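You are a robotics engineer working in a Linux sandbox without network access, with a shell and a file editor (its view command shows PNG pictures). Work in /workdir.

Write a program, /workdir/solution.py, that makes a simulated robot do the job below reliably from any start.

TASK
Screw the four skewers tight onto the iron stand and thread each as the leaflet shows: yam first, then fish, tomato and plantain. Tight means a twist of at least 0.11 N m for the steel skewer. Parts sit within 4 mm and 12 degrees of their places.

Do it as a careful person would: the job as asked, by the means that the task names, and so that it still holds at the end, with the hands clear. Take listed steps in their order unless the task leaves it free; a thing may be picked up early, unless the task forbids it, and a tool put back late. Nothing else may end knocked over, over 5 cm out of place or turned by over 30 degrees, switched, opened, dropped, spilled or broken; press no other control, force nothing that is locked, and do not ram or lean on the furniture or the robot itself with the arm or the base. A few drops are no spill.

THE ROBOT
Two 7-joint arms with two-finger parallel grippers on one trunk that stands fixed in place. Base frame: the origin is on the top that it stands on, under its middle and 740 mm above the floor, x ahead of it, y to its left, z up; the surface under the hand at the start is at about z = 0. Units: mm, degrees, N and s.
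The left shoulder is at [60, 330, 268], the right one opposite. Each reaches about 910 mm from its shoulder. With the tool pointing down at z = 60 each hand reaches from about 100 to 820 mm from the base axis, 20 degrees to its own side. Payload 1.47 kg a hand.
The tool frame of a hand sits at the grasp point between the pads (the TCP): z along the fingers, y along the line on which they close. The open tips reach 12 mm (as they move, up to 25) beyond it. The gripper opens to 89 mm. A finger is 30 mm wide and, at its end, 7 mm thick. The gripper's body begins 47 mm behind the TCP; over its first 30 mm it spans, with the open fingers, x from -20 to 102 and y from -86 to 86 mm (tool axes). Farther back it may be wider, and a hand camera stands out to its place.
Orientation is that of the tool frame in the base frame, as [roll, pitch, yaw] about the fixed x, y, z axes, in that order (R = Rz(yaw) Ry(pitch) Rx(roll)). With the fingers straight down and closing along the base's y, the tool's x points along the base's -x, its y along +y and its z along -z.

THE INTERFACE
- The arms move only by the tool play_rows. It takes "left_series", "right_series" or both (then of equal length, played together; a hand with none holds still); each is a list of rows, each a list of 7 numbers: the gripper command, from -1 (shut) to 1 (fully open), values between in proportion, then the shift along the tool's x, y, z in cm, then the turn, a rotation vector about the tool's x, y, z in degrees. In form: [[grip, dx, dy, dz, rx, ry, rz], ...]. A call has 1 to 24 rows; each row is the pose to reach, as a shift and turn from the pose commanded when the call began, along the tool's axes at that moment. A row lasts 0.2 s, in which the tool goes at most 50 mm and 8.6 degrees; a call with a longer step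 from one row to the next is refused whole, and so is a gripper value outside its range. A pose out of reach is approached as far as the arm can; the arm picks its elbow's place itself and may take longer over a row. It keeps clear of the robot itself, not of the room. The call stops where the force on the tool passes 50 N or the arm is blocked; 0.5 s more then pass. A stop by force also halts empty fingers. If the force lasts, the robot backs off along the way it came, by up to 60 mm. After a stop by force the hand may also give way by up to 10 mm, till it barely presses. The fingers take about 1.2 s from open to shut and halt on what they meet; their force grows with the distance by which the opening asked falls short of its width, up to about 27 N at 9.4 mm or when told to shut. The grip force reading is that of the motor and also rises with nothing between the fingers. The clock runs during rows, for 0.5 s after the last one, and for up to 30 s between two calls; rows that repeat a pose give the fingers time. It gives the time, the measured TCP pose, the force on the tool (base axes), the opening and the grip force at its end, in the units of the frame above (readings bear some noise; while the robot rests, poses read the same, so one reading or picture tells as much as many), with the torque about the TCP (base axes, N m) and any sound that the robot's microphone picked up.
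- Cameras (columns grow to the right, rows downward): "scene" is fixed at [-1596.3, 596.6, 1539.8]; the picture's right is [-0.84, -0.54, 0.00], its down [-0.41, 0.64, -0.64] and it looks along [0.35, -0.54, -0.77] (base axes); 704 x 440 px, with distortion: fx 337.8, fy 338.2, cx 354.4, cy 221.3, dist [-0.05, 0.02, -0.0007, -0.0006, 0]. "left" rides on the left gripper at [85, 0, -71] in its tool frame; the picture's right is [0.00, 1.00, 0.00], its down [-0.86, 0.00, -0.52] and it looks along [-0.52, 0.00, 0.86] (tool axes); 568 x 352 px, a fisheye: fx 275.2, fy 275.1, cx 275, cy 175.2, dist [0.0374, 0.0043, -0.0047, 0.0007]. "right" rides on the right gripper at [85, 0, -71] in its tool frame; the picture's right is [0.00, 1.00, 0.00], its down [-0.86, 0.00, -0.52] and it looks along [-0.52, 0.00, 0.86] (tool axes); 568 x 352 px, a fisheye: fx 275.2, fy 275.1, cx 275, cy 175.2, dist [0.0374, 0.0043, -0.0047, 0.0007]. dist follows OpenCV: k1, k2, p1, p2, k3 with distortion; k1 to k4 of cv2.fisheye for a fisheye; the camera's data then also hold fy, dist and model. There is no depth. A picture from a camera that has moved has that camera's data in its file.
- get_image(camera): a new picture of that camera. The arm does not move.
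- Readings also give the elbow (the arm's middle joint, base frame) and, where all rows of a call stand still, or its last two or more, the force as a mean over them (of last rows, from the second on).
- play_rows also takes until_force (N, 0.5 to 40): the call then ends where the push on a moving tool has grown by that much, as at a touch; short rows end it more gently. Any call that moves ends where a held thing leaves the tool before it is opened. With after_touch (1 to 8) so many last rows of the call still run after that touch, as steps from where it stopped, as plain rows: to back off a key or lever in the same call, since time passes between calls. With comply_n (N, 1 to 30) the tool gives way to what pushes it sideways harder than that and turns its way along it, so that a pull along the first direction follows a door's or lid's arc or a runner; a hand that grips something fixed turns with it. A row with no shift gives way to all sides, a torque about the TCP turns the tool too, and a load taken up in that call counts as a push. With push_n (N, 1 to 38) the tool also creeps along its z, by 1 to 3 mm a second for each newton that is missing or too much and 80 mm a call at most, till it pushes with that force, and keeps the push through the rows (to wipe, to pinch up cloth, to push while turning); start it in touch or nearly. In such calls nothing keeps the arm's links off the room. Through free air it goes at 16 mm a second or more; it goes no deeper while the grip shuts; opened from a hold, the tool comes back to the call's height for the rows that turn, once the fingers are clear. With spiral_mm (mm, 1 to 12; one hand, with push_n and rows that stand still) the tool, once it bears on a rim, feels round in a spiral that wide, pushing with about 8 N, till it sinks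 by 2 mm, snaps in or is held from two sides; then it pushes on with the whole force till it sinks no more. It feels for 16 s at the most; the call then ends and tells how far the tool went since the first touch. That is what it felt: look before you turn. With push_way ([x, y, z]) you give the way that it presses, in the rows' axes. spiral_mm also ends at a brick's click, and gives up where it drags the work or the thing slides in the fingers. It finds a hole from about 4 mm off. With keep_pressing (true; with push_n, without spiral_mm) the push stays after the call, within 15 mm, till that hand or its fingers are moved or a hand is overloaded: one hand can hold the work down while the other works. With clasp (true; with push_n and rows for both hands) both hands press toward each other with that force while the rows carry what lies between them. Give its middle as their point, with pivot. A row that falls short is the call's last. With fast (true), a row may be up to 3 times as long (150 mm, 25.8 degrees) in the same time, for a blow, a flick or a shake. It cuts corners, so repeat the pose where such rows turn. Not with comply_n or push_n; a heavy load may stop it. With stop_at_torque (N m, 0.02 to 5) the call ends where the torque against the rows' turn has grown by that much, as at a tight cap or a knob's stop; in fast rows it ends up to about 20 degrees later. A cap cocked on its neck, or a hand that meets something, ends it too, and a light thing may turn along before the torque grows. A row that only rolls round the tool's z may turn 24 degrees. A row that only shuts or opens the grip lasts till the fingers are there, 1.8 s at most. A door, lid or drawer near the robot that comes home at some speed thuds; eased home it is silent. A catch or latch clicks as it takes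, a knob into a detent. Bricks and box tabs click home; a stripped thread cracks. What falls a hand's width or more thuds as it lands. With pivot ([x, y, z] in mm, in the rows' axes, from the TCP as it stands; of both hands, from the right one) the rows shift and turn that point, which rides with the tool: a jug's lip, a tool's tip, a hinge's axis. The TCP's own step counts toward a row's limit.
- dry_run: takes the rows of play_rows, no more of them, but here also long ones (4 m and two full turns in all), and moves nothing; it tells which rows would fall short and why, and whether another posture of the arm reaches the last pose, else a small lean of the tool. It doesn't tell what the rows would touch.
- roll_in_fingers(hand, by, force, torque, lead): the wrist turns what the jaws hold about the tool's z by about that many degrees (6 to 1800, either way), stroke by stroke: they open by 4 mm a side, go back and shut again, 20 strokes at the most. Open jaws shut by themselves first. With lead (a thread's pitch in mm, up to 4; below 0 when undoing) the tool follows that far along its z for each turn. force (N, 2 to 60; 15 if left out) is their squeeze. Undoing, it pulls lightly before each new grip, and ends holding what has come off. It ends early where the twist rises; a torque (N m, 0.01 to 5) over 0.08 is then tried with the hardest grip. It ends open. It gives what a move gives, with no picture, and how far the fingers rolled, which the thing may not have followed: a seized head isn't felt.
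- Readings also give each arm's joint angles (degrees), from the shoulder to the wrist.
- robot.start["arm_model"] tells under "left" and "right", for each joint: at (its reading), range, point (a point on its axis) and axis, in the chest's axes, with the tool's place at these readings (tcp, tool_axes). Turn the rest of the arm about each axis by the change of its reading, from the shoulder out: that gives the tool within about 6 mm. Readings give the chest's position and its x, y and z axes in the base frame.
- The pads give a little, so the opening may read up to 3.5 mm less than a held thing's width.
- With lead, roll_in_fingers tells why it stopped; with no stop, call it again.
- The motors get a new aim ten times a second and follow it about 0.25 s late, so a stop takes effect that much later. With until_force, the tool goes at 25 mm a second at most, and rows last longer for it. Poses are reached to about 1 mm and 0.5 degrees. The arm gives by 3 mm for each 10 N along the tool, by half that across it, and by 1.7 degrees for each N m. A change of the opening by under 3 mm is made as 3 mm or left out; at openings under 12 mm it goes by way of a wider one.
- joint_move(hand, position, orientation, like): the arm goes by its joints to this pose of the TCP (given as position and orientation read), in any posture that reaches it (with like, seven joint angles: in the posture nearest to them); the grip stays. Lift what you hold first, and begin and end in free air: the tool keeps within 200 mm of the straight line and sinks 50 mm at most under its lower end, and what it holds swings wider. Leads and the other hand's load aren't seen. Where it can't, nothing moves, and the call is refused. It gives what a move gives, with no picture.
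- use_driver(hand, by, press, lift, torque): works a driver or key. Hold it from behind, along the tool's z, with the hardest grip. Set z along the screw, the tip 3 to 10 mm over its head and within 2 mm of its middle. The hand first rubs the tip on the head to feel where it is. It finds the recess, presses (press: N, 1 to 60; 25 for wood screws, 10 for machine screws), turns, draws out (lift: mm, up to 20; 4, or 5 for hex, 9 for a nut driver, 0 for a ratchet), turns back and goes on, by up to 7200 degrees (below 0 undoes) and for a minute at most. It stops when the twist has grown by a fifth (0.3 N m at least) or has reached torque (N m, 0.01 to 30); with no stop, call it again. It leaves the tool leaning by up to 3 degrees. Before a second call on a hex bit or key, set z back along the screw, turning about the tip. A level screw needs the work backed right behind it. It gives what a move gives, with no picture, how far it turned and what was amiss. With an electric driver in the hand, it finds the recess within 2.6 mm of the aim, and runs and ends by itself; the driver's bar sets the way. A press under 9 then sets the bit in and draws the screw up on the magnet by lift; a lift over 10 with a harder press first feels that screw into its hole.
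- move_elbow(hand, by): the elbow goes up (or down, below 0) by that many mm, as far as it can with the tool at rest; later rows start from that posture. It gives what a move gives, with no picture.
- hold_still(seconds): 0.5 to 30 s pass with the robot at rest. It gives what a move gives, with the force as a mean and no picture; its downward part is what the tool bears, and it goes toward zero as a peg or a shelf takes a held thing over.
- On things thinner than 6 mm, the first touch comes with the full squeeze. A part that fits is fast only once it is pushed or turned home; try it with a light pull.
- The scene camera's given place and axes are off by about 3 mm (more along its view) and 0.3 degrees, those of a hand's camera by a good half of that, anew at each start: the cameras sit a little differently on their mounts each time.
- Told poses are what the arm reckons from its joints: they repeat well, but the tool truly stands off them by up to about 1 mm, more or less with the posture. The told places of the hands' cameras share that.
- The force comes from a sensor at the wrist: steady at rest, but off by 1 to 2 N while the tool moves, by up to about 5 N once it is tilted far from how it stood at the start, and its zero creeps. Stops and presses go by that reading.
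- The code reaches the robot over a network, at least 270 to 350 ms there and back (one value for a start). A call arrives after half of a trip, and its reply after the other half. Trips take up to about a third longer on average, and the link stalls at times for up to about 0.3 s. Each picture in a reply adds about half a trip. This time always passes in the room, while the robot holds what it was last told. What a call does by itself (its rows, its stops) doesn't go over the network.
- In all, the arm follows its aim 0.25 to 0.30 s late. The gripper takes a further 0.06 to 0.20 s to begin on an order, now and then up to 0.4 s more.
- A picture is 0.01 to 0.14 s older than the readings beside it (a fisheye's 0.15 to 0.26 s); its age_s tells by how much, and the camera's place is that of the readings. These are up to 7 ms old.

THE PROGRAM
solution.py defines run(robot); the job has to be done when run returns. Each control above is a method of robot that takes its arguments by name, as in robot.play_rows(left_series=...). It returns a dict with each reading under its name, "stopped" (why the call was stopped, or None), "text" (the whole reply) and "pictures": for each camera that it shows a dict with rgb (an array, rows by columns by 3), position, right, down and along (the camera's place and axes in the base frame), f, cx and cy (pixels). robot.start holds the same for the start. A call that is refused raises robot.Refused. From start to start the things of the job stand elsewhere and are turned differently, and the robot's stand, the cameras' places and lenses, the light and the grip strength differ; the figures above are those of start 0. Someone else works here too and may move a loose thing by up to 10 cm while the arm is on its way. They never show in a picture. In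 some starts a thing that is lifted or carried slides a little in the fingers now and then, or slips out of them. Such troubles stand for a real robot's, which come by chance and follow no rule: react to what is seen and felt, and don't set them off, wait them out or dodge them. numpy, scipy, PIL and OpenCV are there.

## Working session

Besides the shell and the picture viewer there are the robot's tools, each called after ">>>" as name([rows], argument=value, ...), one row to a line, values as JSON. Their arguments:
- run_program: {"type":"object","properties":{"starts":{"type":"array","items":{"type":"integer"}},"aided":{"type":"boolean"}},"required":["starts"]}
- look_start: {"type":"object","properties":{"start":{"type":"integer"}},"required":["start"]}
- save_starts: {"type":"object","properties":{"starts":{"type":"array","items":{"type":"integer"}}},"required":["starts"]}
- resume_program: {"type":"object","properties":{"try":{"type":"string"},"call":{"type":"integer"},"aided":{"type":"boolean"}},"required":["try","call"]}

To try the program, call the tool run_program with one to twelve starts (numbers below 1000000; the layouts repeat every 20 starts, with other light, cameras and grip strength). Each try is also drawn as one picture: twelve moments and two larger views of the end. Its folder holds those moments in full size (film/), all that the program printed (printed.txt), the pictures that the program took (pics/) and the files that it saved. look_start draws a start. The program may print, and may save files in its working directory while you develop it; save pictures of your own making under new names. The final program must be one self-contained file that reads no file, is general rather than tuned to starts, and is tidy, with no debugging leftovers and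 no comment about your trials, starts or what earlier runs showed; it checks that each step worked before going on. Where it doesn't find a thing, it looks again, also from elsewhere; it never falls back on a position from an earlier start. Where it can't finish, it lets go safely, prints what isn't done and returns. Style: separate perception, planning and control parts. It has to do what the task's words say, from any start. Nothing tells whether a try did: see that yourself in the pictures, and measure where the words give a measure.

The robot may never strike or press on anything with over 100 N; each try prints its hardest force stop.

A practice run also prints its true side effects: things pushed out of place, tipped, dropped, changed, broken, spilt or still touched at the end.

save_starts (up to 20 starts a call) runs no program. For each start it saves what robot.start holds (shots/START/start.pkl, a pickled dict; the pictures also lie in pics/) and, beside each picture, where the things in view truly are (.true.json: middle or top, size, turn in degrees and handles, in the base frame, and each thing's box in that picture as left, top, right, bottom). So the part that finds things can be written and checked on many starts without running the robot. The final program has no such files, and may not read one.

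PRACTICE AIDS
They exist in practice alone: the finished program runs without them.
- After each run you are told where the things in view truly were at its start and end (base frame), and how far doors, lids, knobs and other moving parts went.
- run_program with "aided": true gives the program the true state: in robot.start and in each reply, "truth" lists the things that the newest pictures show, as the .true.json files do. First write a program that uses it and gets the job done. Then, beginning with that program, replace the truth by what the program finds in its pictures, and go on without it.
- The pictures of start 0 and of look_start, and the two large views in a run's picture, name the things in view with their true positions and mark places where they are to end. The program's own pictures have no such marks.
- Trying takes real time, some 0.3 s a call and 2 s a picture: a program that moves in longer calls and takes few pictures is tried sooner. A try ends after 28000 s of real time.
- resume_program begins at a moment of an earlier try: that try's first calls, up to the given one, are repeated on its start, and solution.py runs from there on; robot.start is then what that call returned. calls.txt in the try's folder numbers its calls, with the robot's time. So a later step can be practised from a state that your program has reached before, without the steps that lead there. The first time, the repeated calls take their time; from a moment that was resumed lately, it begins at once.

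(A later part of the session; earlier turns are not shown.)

```bash
cd /workdir; ls runs; D=$(ls -d runs/* | tail -1); cut -c1-330 $D/log.txt | grep -v STOPPED
```

```text
002_start1
003_start0
004_start0
005_start0
006_start0
007_start0
008_start0
009_start0
010_start0
011_start0
012_start0
013_start109
013_start111
stand (array([ 365., -196.,    0.]), 6.0)
cal right t 18.1 cmd [ 365. -196.  130.] meas [ 364.7 -195.6  129.9] [179.9, 0.1, 4.9] F [0.1 0.3 0. ] M [-0.04  0.02  0.  ] gap 88.8 0.0 q [52.7, -20.3, -29.3, 152.4, -13.7, 46.5, 29.6]
cal left t 37.2 cmd [ 365. -196.  130.] meas [ 366.  -195.8  130.2] [179.8, 0.0, -4.7] F [0.  0.1 0. ] M [-0.02 -0.01  0.  ] gap 88.8 0.0 q [80.1, 34.5, -25.9, 89.2, 16.7, 60.0, 45.0]
   new/moved skewer_hover plantain chunk [323.0, -22.0, 14.0] -90.0 0
skewer 0 err [0.4 0.2 0.5] gap 4.8 F [0.1 0.1 0.2] 19.6 t 47.9
   new/moved skewer_held plantain chunk [323.0, 152.0, 14.0] -90.0 0
  gap 4.8
  try 0 0 [ 0.3 -0.4  0.3] foot [-0.1 -0.4 19.2] dF [-0.6  0.6  0.9]
   new/moved skewer_free steel skewer [387.0, 94.0, 66.0] -90.0 0
  turn 260 [ 329.9 -239.   108.9] F [-0.9 -2.9  0. ] M [-0.1  -0.02  0.02] gap 4.8 None []
  turn 260 [ 329.9 -238.7  108.9] F [-2.4 -1.6  0. ] M [-0.04 -0.03  0.02] gap 4.8 None []
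  turn 260 [ 330.  -238.8  107.6] F [-2.4 -0.8 -0.1] M [-0.04  0.02  0.02] gap 4.8 None []
  turn 260 [ 330.3 -238.8  107.2] F [ 0.  -3.9 -0.1] M [-0.08 -0.02  0.03] gap 4.8 None []
  turn 260 [ 330.2 -239.2  106.8] F [-0.5  0.4  0.3] M [-0.02  0.02 -0.03] gap 4.8 None []
   new/moved tilt_high steel skewer [387.0, 36.0, 66.0] -90.0 0
  low [ 0.2  0.4 -0.1] left t 110.2 cmd [ 330.6 -231.7   46.8] meas [ 330.7 -231.3   46.7] [-179.7, -44.9, -92.2] F [0.5 0.  0.6] M [ 0.06  0.05 -0.06] gap 36.0 0.0 q [40.4, 36.6, 26.6, 109.4, 99.3, 8.6, -131.7]
  tight [(np.float64(0.041), 21.6, 21.0), (82, np.float64(0.043), [-0.4, 0.1, -0.1]), (79, np.float64(0.068), [-0.9, 0.7, 0.0]), (76, np.float64(0.053), [-0.2, 0.7, -0.2]), (73, np.float64(0.1), [0.1, 0.2, -0.3]), (70, np.float64(0.147), [0.1, 2.7, -0.2]), (67, np.float64(0.138), [0.5, 0.5, -0.3]), (64, np.float64(0.225), [-0.4,
  up left t 126.2 cmd [ 330.4 -238.7  200. ] meas [ 331.2 -238.5  201.2] [-179.8, 0.0, -90.0] F [0. 0. 0.] M [ 0.   -0.02 -0.01] gap 35.5 0.1 q [67.2, 33.3, -3.7, 75.4, 2.0, 71.3, -26.6]
   new/moved skewer_hover yam chunk [259.0, 152.0, 15.0] -90.0 0
   new/moved skewer_hover plantain chunk [323.0, 152.0, 14.0] -90.0 0
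skewer 1 err [-0.5  0.2  0.6] gap 4.8 F [ 0.1 -0.1  0.1] 19.9 t 133.4
   new/moved skewer_held plantain chunk [322.0, -21.0, 14.0] -90.0 0
   new/moved skewer_held steel skewer [386.0, 153.0, 66.0] -90.0 0
  gap 4.8
  try 0 0 [0.6 0.  0.2] foot [ 0.6  0.2 19.2] dF [-0.1  0.   0.8]
   new/moved skewer_free steel skewer [386.0, 95.0, 66.0] -90.0 0
  turn 260 [ 407.8 -230.5  110. ] F [0.1 0.3 0.1] M [0.01 0.   0.01] gap 4.8 None []
  turn 260 [ 407.8 -230.2  109. ] F [ 0.8 -1.2  0. ] M [-0.02 -0.02  0.01] gap 4.8 None []
  turn 260 [ 407.8 -230.2  108.6] F [ 0.6 -0.1 -0.1] M [-0.02  0.   -0.01] gap 4.8 None []
  turn 260 [ 408.5 -230.8  107.4] F [ 3.3 -1.1  0. ] M [-0.01 -0.07  0.02] gap 4.8 None []
  turn 260 [ 407.3 -230.6  107.2] F [ 0.6  0.8 -0.1] M [-0.02  0.02 -0.02] gap 4.8 None []
   new/moved tilt_high steel skewer [408.0, -230.0, 78.0] -64.0 0
  low [-0.3  0.2  0.6] left t 199.6 cmd [ 408.  -223.5   46.8] meas [ 407.7 -223.3   47.4] [-180.0, -45.1, -92.0] F [0.4 0.  0.3] M [ 0.03  0.04 -0.05] gap 36.0 0.0 q [26.6, 43.1, 34.5, 105.6, 69.7, 8.3, -112.9]
  tight [(np.float64(0.001), 21.6, 20.9), (82, np.float64(0.058), [2.9, 0.1, 0.0]), (79, np.float64(0.078), [1.9, 2.0, 0.3]), (76, np.float64(0.107), [3.2, 0.5, -0.2]), (73, np.float64(0.132), [2.6, 0.7, -0.1]), (70, np.float64(0.165), [1.7, 2.6, -0.1]), (67, np.float64(0.156), [1.6, 2.3, 0.5]), (64, np.float64(0.176), [1.8, 2.3
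  up left t 215.8 cmd [ 407.7 -230.6  200. ] meas [ 408.  -229.8  200.6] [179.9, -0.1, -90.0] F [-0.1 -0.1 -0.1] M [ 0.02 -0.02  0.  ] gap 35.5 0.0 q [57.7, 41.0, 0.7, 63.0, -0.3, 75.9, -31.7]
   new/moved skewer_hover yam chunk [258.0, 153.0, 15.0] -90.0 0
   new/moved skewer_hover plantain chunk [322.0, 153.0, 14.0] -90.0 0
skewer 2 err [-0.4  0.2 -0.2] gap 4.8 F [ 0.1  0.1 -0.2] 19.2 t 225.5
   new/moved skewer_held plantain chunk [322.0, -21.0, 14.0] -90.0 0
   new/moved skewer_held steel skewer [323.0, -160.0, 147.0] -90.0 0
  gap 4.8
   new/moved skewer_over plantain chunk [322.0, 153.0, 14.0] -90.0 0
  try 0 0 [-0.1 -0.   0.7] foot [-0.3 -0.  19.5] dF [ 0.1 -0.3  0.3]
   new/moved skewer_free yam chunk [258.0, 153.0, 15.0] -90.0 0
  turn 260 [ 322.4 -161.   109.3] F [ 0.2 -1.5 -0.3] M [-0.02 -0.02  0.  ] gap 4.8 None []
  turn 260 [ 322.1 -161.3  108.1] F [-2.1  2.1 -0.1] M [-0.02  0.05  0.02] gap 4.8 None []
  turn 260 [ 322.  -160.9  107.8] F [-2.5  0.8 -0.1] M [0.04 0.02 0.02] gap 4.8 None []
  turn 260 [ 322.2 -161.4  106.8] F [-2.   1.1  0. ] M [ 0.01  0.01 -0.01] gap 4.8 None []
  turn 260 [ 323.2 -161.4  106.9] F [-0.2 -0.3 -0.1] M [ 0.03 -0.02  0.  ] gap 4.8 None []
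   new/moved tilt_high plantain chunk [322.0, -21.0, 14.0] -90.0 0
   new/moved tilt_high steel skewer [322.0, -161.0, 78.0] -65.0 0
  low [ 0.1  0.3 -0. ] left t 291.1 cmd [ 322.5 -154.3   46.8] meas [ 322.7 -154.2   46.8] [179.8, -44.7, -91.9] F [ 0.4 -0.1  0.5] M [ 0.07  0.04 -0.05] gap 36.0 0.1 q [40.0, 25.4, 19.7, 124.2, 108.3, 17.7, -140.3]
  tight [(np.float64(-0.003), 21.6, 21.0), (82, np.float64(0.035), [-0.7, -0.2, 0.0]), (79, np.float64(0.066), [-0.8, -0.2, 0.4]), (76, np.float64(0.075), [-0.5, 0.5, 0.2]), (73, np.float64(0.105), [-0.3, 1.2, -0.1]), (70, np.float64(0.124), [-0.5, 0.1, 0.2]), (67, np.float64(0.136), [-0.5, 0.7, -0.3]), (64, np.float64(0.121), [
  up left t 307.2 cmd [ 322.3 -161.4  200. ] meas [ 322.9 -161.   200.1] [-179.9, 0.0, -90.1] F [-0.1 -0.1 -0.1] M [ 0.02 -0.01 -0.01] gap 35.5 0.1 q [54.6, 18.0, 8.3, 98.7, -3.0, 63.5, -26.2]
   new/moved skewer_hover yam chunk [258.0, 153.0, 15.0] -90.0 0
   new/moved skewer_hover plantain chunk [322.0, 153.0, 14.0] -90.0 0
skewer 3 err [-0.2 -0.3  0.9] gap 4.8 F [-0.4  0.   0.1] 19.7 t 316.7
   new/moved skewer_held plantain chunk [322.0, -21.0, 14.0] -90.0 0
  gap 4.8
   new/moved skewer_over steel skewer [400.0, -152.0, 93.0] -90.0 0
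  try 0 0 [0.2 0.4 0.7] foot [ 0.2  0.2 19.3] dF [-0.4  0.   0.9]
   new/moved skewer_free steel skewer [400.0, -153.0, 81.0] -90.0 0
  turn 260 [ 399.7 -152.8  109.2] F [-1.4  1.1 -0.9] M [0.04 0.01 0.  ] gap 4.8 None []
  turn 260 [ 399.8 -152.7  108.3] F [ 0.9 -1.3  0.1] M [-0.01 -0.02  0.01] gap 4.8 None []
  turn 260 [ 399.5 -152.9  109.4] F [-0.6  0.9  2. ] M [0.08 0.   0.  ] gap 4.8 None []
  turn 260 [ 400.  -152.6  107.4] F [ 0.9 -1.3 -0.1] M [-0.02 -0.04 -0.01] gap 4.8 None []
  turn 260 [ 399.5 -152.6  107.5] F [-1.6  2.1  0.4] M [0.01 0.02 0.  ] gap 4.8 None []
   new/moved tilt_high steel skewer [400.0, -153.0, 78.0] -65.0 0
  low [ 0.  -0.4  0.6] left t 385.6 cmd [ 399.3 -145.7   46.8] meas [ 399.9 -145.7   47.4] [-180.0, -44.8, -92.0] F [ 0.2 -0.2  0.3] M [ 0.05  0.01 -0.04] gap 36.0 0.2 q [24.5, 31.9, 28.3, 117.9, 87.3, 16.7, -129.4]
  tight [(np.float64(0.005), 21.6, 20.9), (82, np.float64(0.002), [2.4, -0.9, 0.0]), (79, np.float64(0.078), [2.1, 1.7, 1.0]), (76, np.float64(0.094), [1.5, 2.3, 0.5]), (73, np.float64(0.125), [3.5, 0.0, -0.1]), (70, np.float64(0.141), [3.0, 0.8, -0.2]), (67, np.float64(0.13), [3.4, 0.9, 0.1]), (64, np.float64(0.191), [2.7, -0.3
  up left t 401.6 cmd [ 399.6 -152.3  200. ] meas [ 400.6 -151.8  200.3] [-179.9, -0.1, -90.0] F [0.1 0.  0.1] M [ 0.    0.01 -0.02] gap 35.5 0.0 q [48.8, 24.5, 7.3, 89.3, -3.3, 66.3, -33.2]
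   new/moved mounted plantain chunk [322.0, 153.0, 14.0] -90.0 0
   new/moved hover yam chunk [258.0, 153.0, 15.0] -90.0 0
   new/moved around plantain chunk [322.0, -21.0, 14.0] -90.0 0
   new/moved around steel skewer [322.0, -161.0, 78.0] -80.0 0
yam 0 gap 30.4 2.8 F [0.1 0.  0.2] t 410.4
   new/moved held yam chunk [258.0, 153.0, 15.0] -90.0 0
   new/moved held plantain chunk [322.0, 153.0, 14.0] -90.0 0
   new/moved held yam chunk [331.0, -238.0, 160.0] -84.0 0
  gap 30.4 2.2 rel [ 0.1  0.1 16.6] 0
  placed [0.2 0.4 0.7] dF [-0.1 -0.1 -0.3] [-0.4 -0.2 -0.1] False False
   new/moved after yam chunk [330.0, -239.0, 43.0] -87.0 0
   new/moved hover plantain chunk [322.0, -21.0, 14.0] -90.0 0
   new/moved around plantain chunk [322.0, 153.0, 14.0] -90.0 0
yam 1 gap 30.1 4.4 F [ 0.  -0.1  0.3] t 433.6
   new/moved held yam chunk [408.0, -230.0, 160.0] -84.0 0
   new/moved held plantain chunk [322.0, -21.0, 14.0] -90.0 0
  gap 30.1 3.8 rel [ 0.8 -0.1 15.3] 0
  placed [ 0.4 -0.2  0.5] dF [-0.1  0.   0. ] [-0.2 -0.3  0.4] False False
   new/moved after yam chunk [258.0, 153.0, 15.0] -90.0 0
   new/moved after yam chunk [408.0, -230.0, 43.0] -84.0 0
yam 2 gap 30.1 5.1 F [ 0.  -0.2  0.3] t 457.1
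   new/moved held yam chunk [322.0, -161.0, 160.0] -84.0 0
  gap 30.1 5.1 rel [ 0.8  0.  15.6] 0
  placed [-0.5 -0.1  0.1] dF [0.  0.1 0.1] [-0.1 -0.1 -0.1] False False
   new/moved after yam chunk [322.0, -161.0, 43.0] -88.0 0
yam 3 gap 30.4 2.9 F [ 0.  -0.1  0. ] t 481.1
   new/moved held yam chunk [400.0, -153.0, 159.0] -84.0 0
  gap 30.4 2.5 rel [ 1.1 -0.1 16.8] 0
  placed [ 0.2 -0.5  0.4] dF [ 0.1 -0.6  0.3] [ 0.1 -1.  -0.1] False False
   new/moved after yam chunk [400.0, -152.0, 43.0] -85.0 0
   new/moved around plantain chunk [322.0, -21.0, 14.0] -90.0 0
   new/moved around steel skewer [400.0, -153.0, 78.0] -79.0 0
fish 0 gap 28.5 2.7 F [-0.6  0.7  0.3] t 507.5
   new/moved held fish chunk [330.0, -238.0, 160.0] -84.0 0
  gap 28.5 2.8 rel [-0.9 -0.  16.5] 0
  placed [0.1 0.5 1.2] dF [ 0.3  0.1 -0.1] [ 0.2  0.5 -0.1] False False
   new/moved after cherry tomato [301.0, -433.0, 17.0] -93.0 0
   new/moved after fish chunk [331.0, -239.0, 65.0] -83.0 0
   new/moved after cherry tomato [417.0, -438.0, 17.0] -93.0 0
   new/moved around plantain chunk [322.0, -21.0, 14.0] -90.0 0
fish 1 gap 28.5 3.9 F [-0.3  0.9  0.1] t 528.8
   new/moved held fish chunk [407.0, -229.0, 153.0] -84.0 1
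  gap 28.5 4.0 rel [-0.2 -0.3 24.2] 1
  placed [-0.7  0.5  0.9] dF [ 0.2  0.6 -0.2] [ 0.1  0.5 -0.4] False False
   new/moved after fish chunk [407.0, -230.0, 65.0] -86.0 0
   new/moved hover cherry tomato [359.0, -435.0, 17.0] -93.0 0
   new/moved around plantain chunk [322.0, -21.0, 14.0] -90.0 0
fish 2 gap 28.5 4.4 F [-0.4  0.6  0.2] t 550.8
   new/moved held cherry tomato [359.0, -435.0, 17.0] -93.0 0
   new/moved held fish chunk [322.0, -161.0, 160.0] -83.0 0
  gap 28.5 3.9 rel [-1.4  0.5 16.9] 0
  placed [-0.6  0.4  1. ] dF [ 0.5 -0.3  0.1] [-0.1  0.1  0.1] False False
   new/moved after fish chunk [322.0, -160.0, 65.0] -84.0 0
   new/moved around plantain chunk [322.0, -21.0, 14.0] -90.0 0
fish 3 gap 28.5 4.1 F [-0.7  0.9  0.2] t 573.0
   new/moved held fish chunk [399.0, -152.0, 161.0] -84.0 0
   new/moved held steel skewer [400.0, -153.0, 78.0] -79.0 0
  gap 28.5 3.7 rel [-0.8 -0.4 16.9] 0
  placed [-0.3  0.3  2. ] dF [ 0.8 -0.4 -0.3] [ 0.8 -0.3  0.1] False False
   new/moved after fish chunk [399.0, -152.0, 65.0] -89.0 0
   new/moved after cherry tomato [359.0, -435.0, 17.0] -93.0 0
   new/moved hover cherry tomato [301.0, -433.0, 17.0] -93.0 0
tomato 0 gap 28.5 2.4 F [-0.5  0.7 -0.1] t 596.5
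   new/moved held cherry tomato [330.0, -239.0, 162.0] -87.0 0
   new/moved held plantain chunk [322.0, -21.0, 14.0] -90.0 0
  gap 28.5 2.2 rel [-2.6 -0.1 14.7] 0
  placed [0.1 0.1 0.7] dF [-0.3 -0.2  0.5] [0.1 0.2 0. ] False False
   new/moved after cherry tomato [330.0, -238.0, 88.0] -91.0 0
   new/moved after cherry tomato [417.0, -438.0, 17.0] -93.0 0
   new/moved hover plantain chunk [322.0, -21.0, 14.0] -90.0 0
tomato 1 gap 28.8 1.8 F [-0.6  0.7 -0.2] t 619.1
   new/moved held cherry tomato [408.0, -229.0, 162.0] -87.0 0
   new/moved held cherry tomato [330.0, -238.0, 88.0] -91.0 0
  gap 28.8 1.9 rel [-0.5  0.6 14.4] 0
  placed [0.4 0.3 0.8] dF [0.  0.1 0.5] [ 0.  -0.5  0.1] False False
   new/moved after cherry tomato [408.0, -230.0, 88.0] -88.0 0
   new/moved hover plantain chunk [322.0, -21.0, 14.0] -90.0 0
   new/moved hover steel skewer [400.0, -153.0, 78.0] -79.0 0
tomato 2 gap 28.8 2.2 F [-0.7  0.8 -0.1] t 642.4
   new/moved held cherry tomato [408.0, -230.0, 88.0] -88.0 0
   new/moved held cherry tomato [322.0, -162.0, 163.0] -89.0 0
  gap 28.8 2.2 rel [-1.3 -0.3 14.7] 0
  placed [-0.2  0.1  1.8] dF [-0.1  0.2  0.2] [ 0.4 -0.2  0.7] False False
   new/moved after cherry tomato [330.0, -238.0, 88.0] -91.0 0
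   new/moved after cherry tomato [322.0, -161.0, 88.0] -90.0 0
   new/moved hover plantain chunk [322.0, -21.0, 14.0] -90.0 0
   new/moved hover steel skewer [400.0, -153.0, 78.0] -79.0 0
   new/moved hover steel skewer [322.0, -161.0, 78.0] -80.0 0
tomato 3 gap 28.8 2.3 F [-0.9  1.  -0.2] t 666.3
   new/moved held cherry tomato [399.0, -152.0, 163.0] -87.0 0
   new/moved held cherry tomato [330.0, -238.0, 88.0] -91.0 0
   new/moved held cherry tomato [322.0, -161.0, 88.0] -90.0 0
  gap 28.8 2.7 rel [-0.8 -0.6 14.4] 0
  placed [-0.2  0.1  0.7] dF [ 0.3  0.2 -0.2] [0.2 0.  0.2] False False
   new/moved after cherry tomato [399.0, -152.0, 88.0] -87.0 0
   new/moved after cherry tomato [408.0, -230.0, 88.0] -88.0 0
plantain 0 gap 32.0 3.5 F [-0.1 -0.2  0.4] t 692.8
   new/moved held plantain chunk [331.0, -237.0, 159.0] -84.0 0
  gap 32.0 3.1 rel [-0.3  0.1 17.2] 0
  placed [ 0.7 -0.2 -0.1] dF [-0.4 -0.2 -0.3] [-0.4 -0.2  0.2] False False
   new/moved after plantain chunk [331.0, -238.0, 110.0] -84.0 0
plantain 1 gap 32.3 2.5 F [-0.1 -0.1  0.2] t 714.9
   new/moved held plantain chunk [408.0, -230.0, 159.0] -84.0 0
  gap 32.3 2.4 rel [ 0.5  0.5 17.1] 0
  placed [-0.6  0.   0.2] dF [0.1 0.  0. ] [0. 0. 0.] False False
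   new/moved after plantain chunk [408.0, -230.0, 110.0] -84.0 0
plantain 2 gap 32.0 3.1 F [0.  0.  0.1] t 740.5
   new/moved held plantain chunk [322.0, -161.0, 159.0] -84.0 0
  gap 32.0 4.1 rel [ 0.3  0.3 17.5] 0
  placed [0.2 0.1 0. ] dF [-0.4 -0.4  0.4] [-0.2 -0.4  0.3] False False
   new/moved after plantain chunk [323.0, -160.0, 110.0] -84.0 0
none left plantain
t 757.2
```

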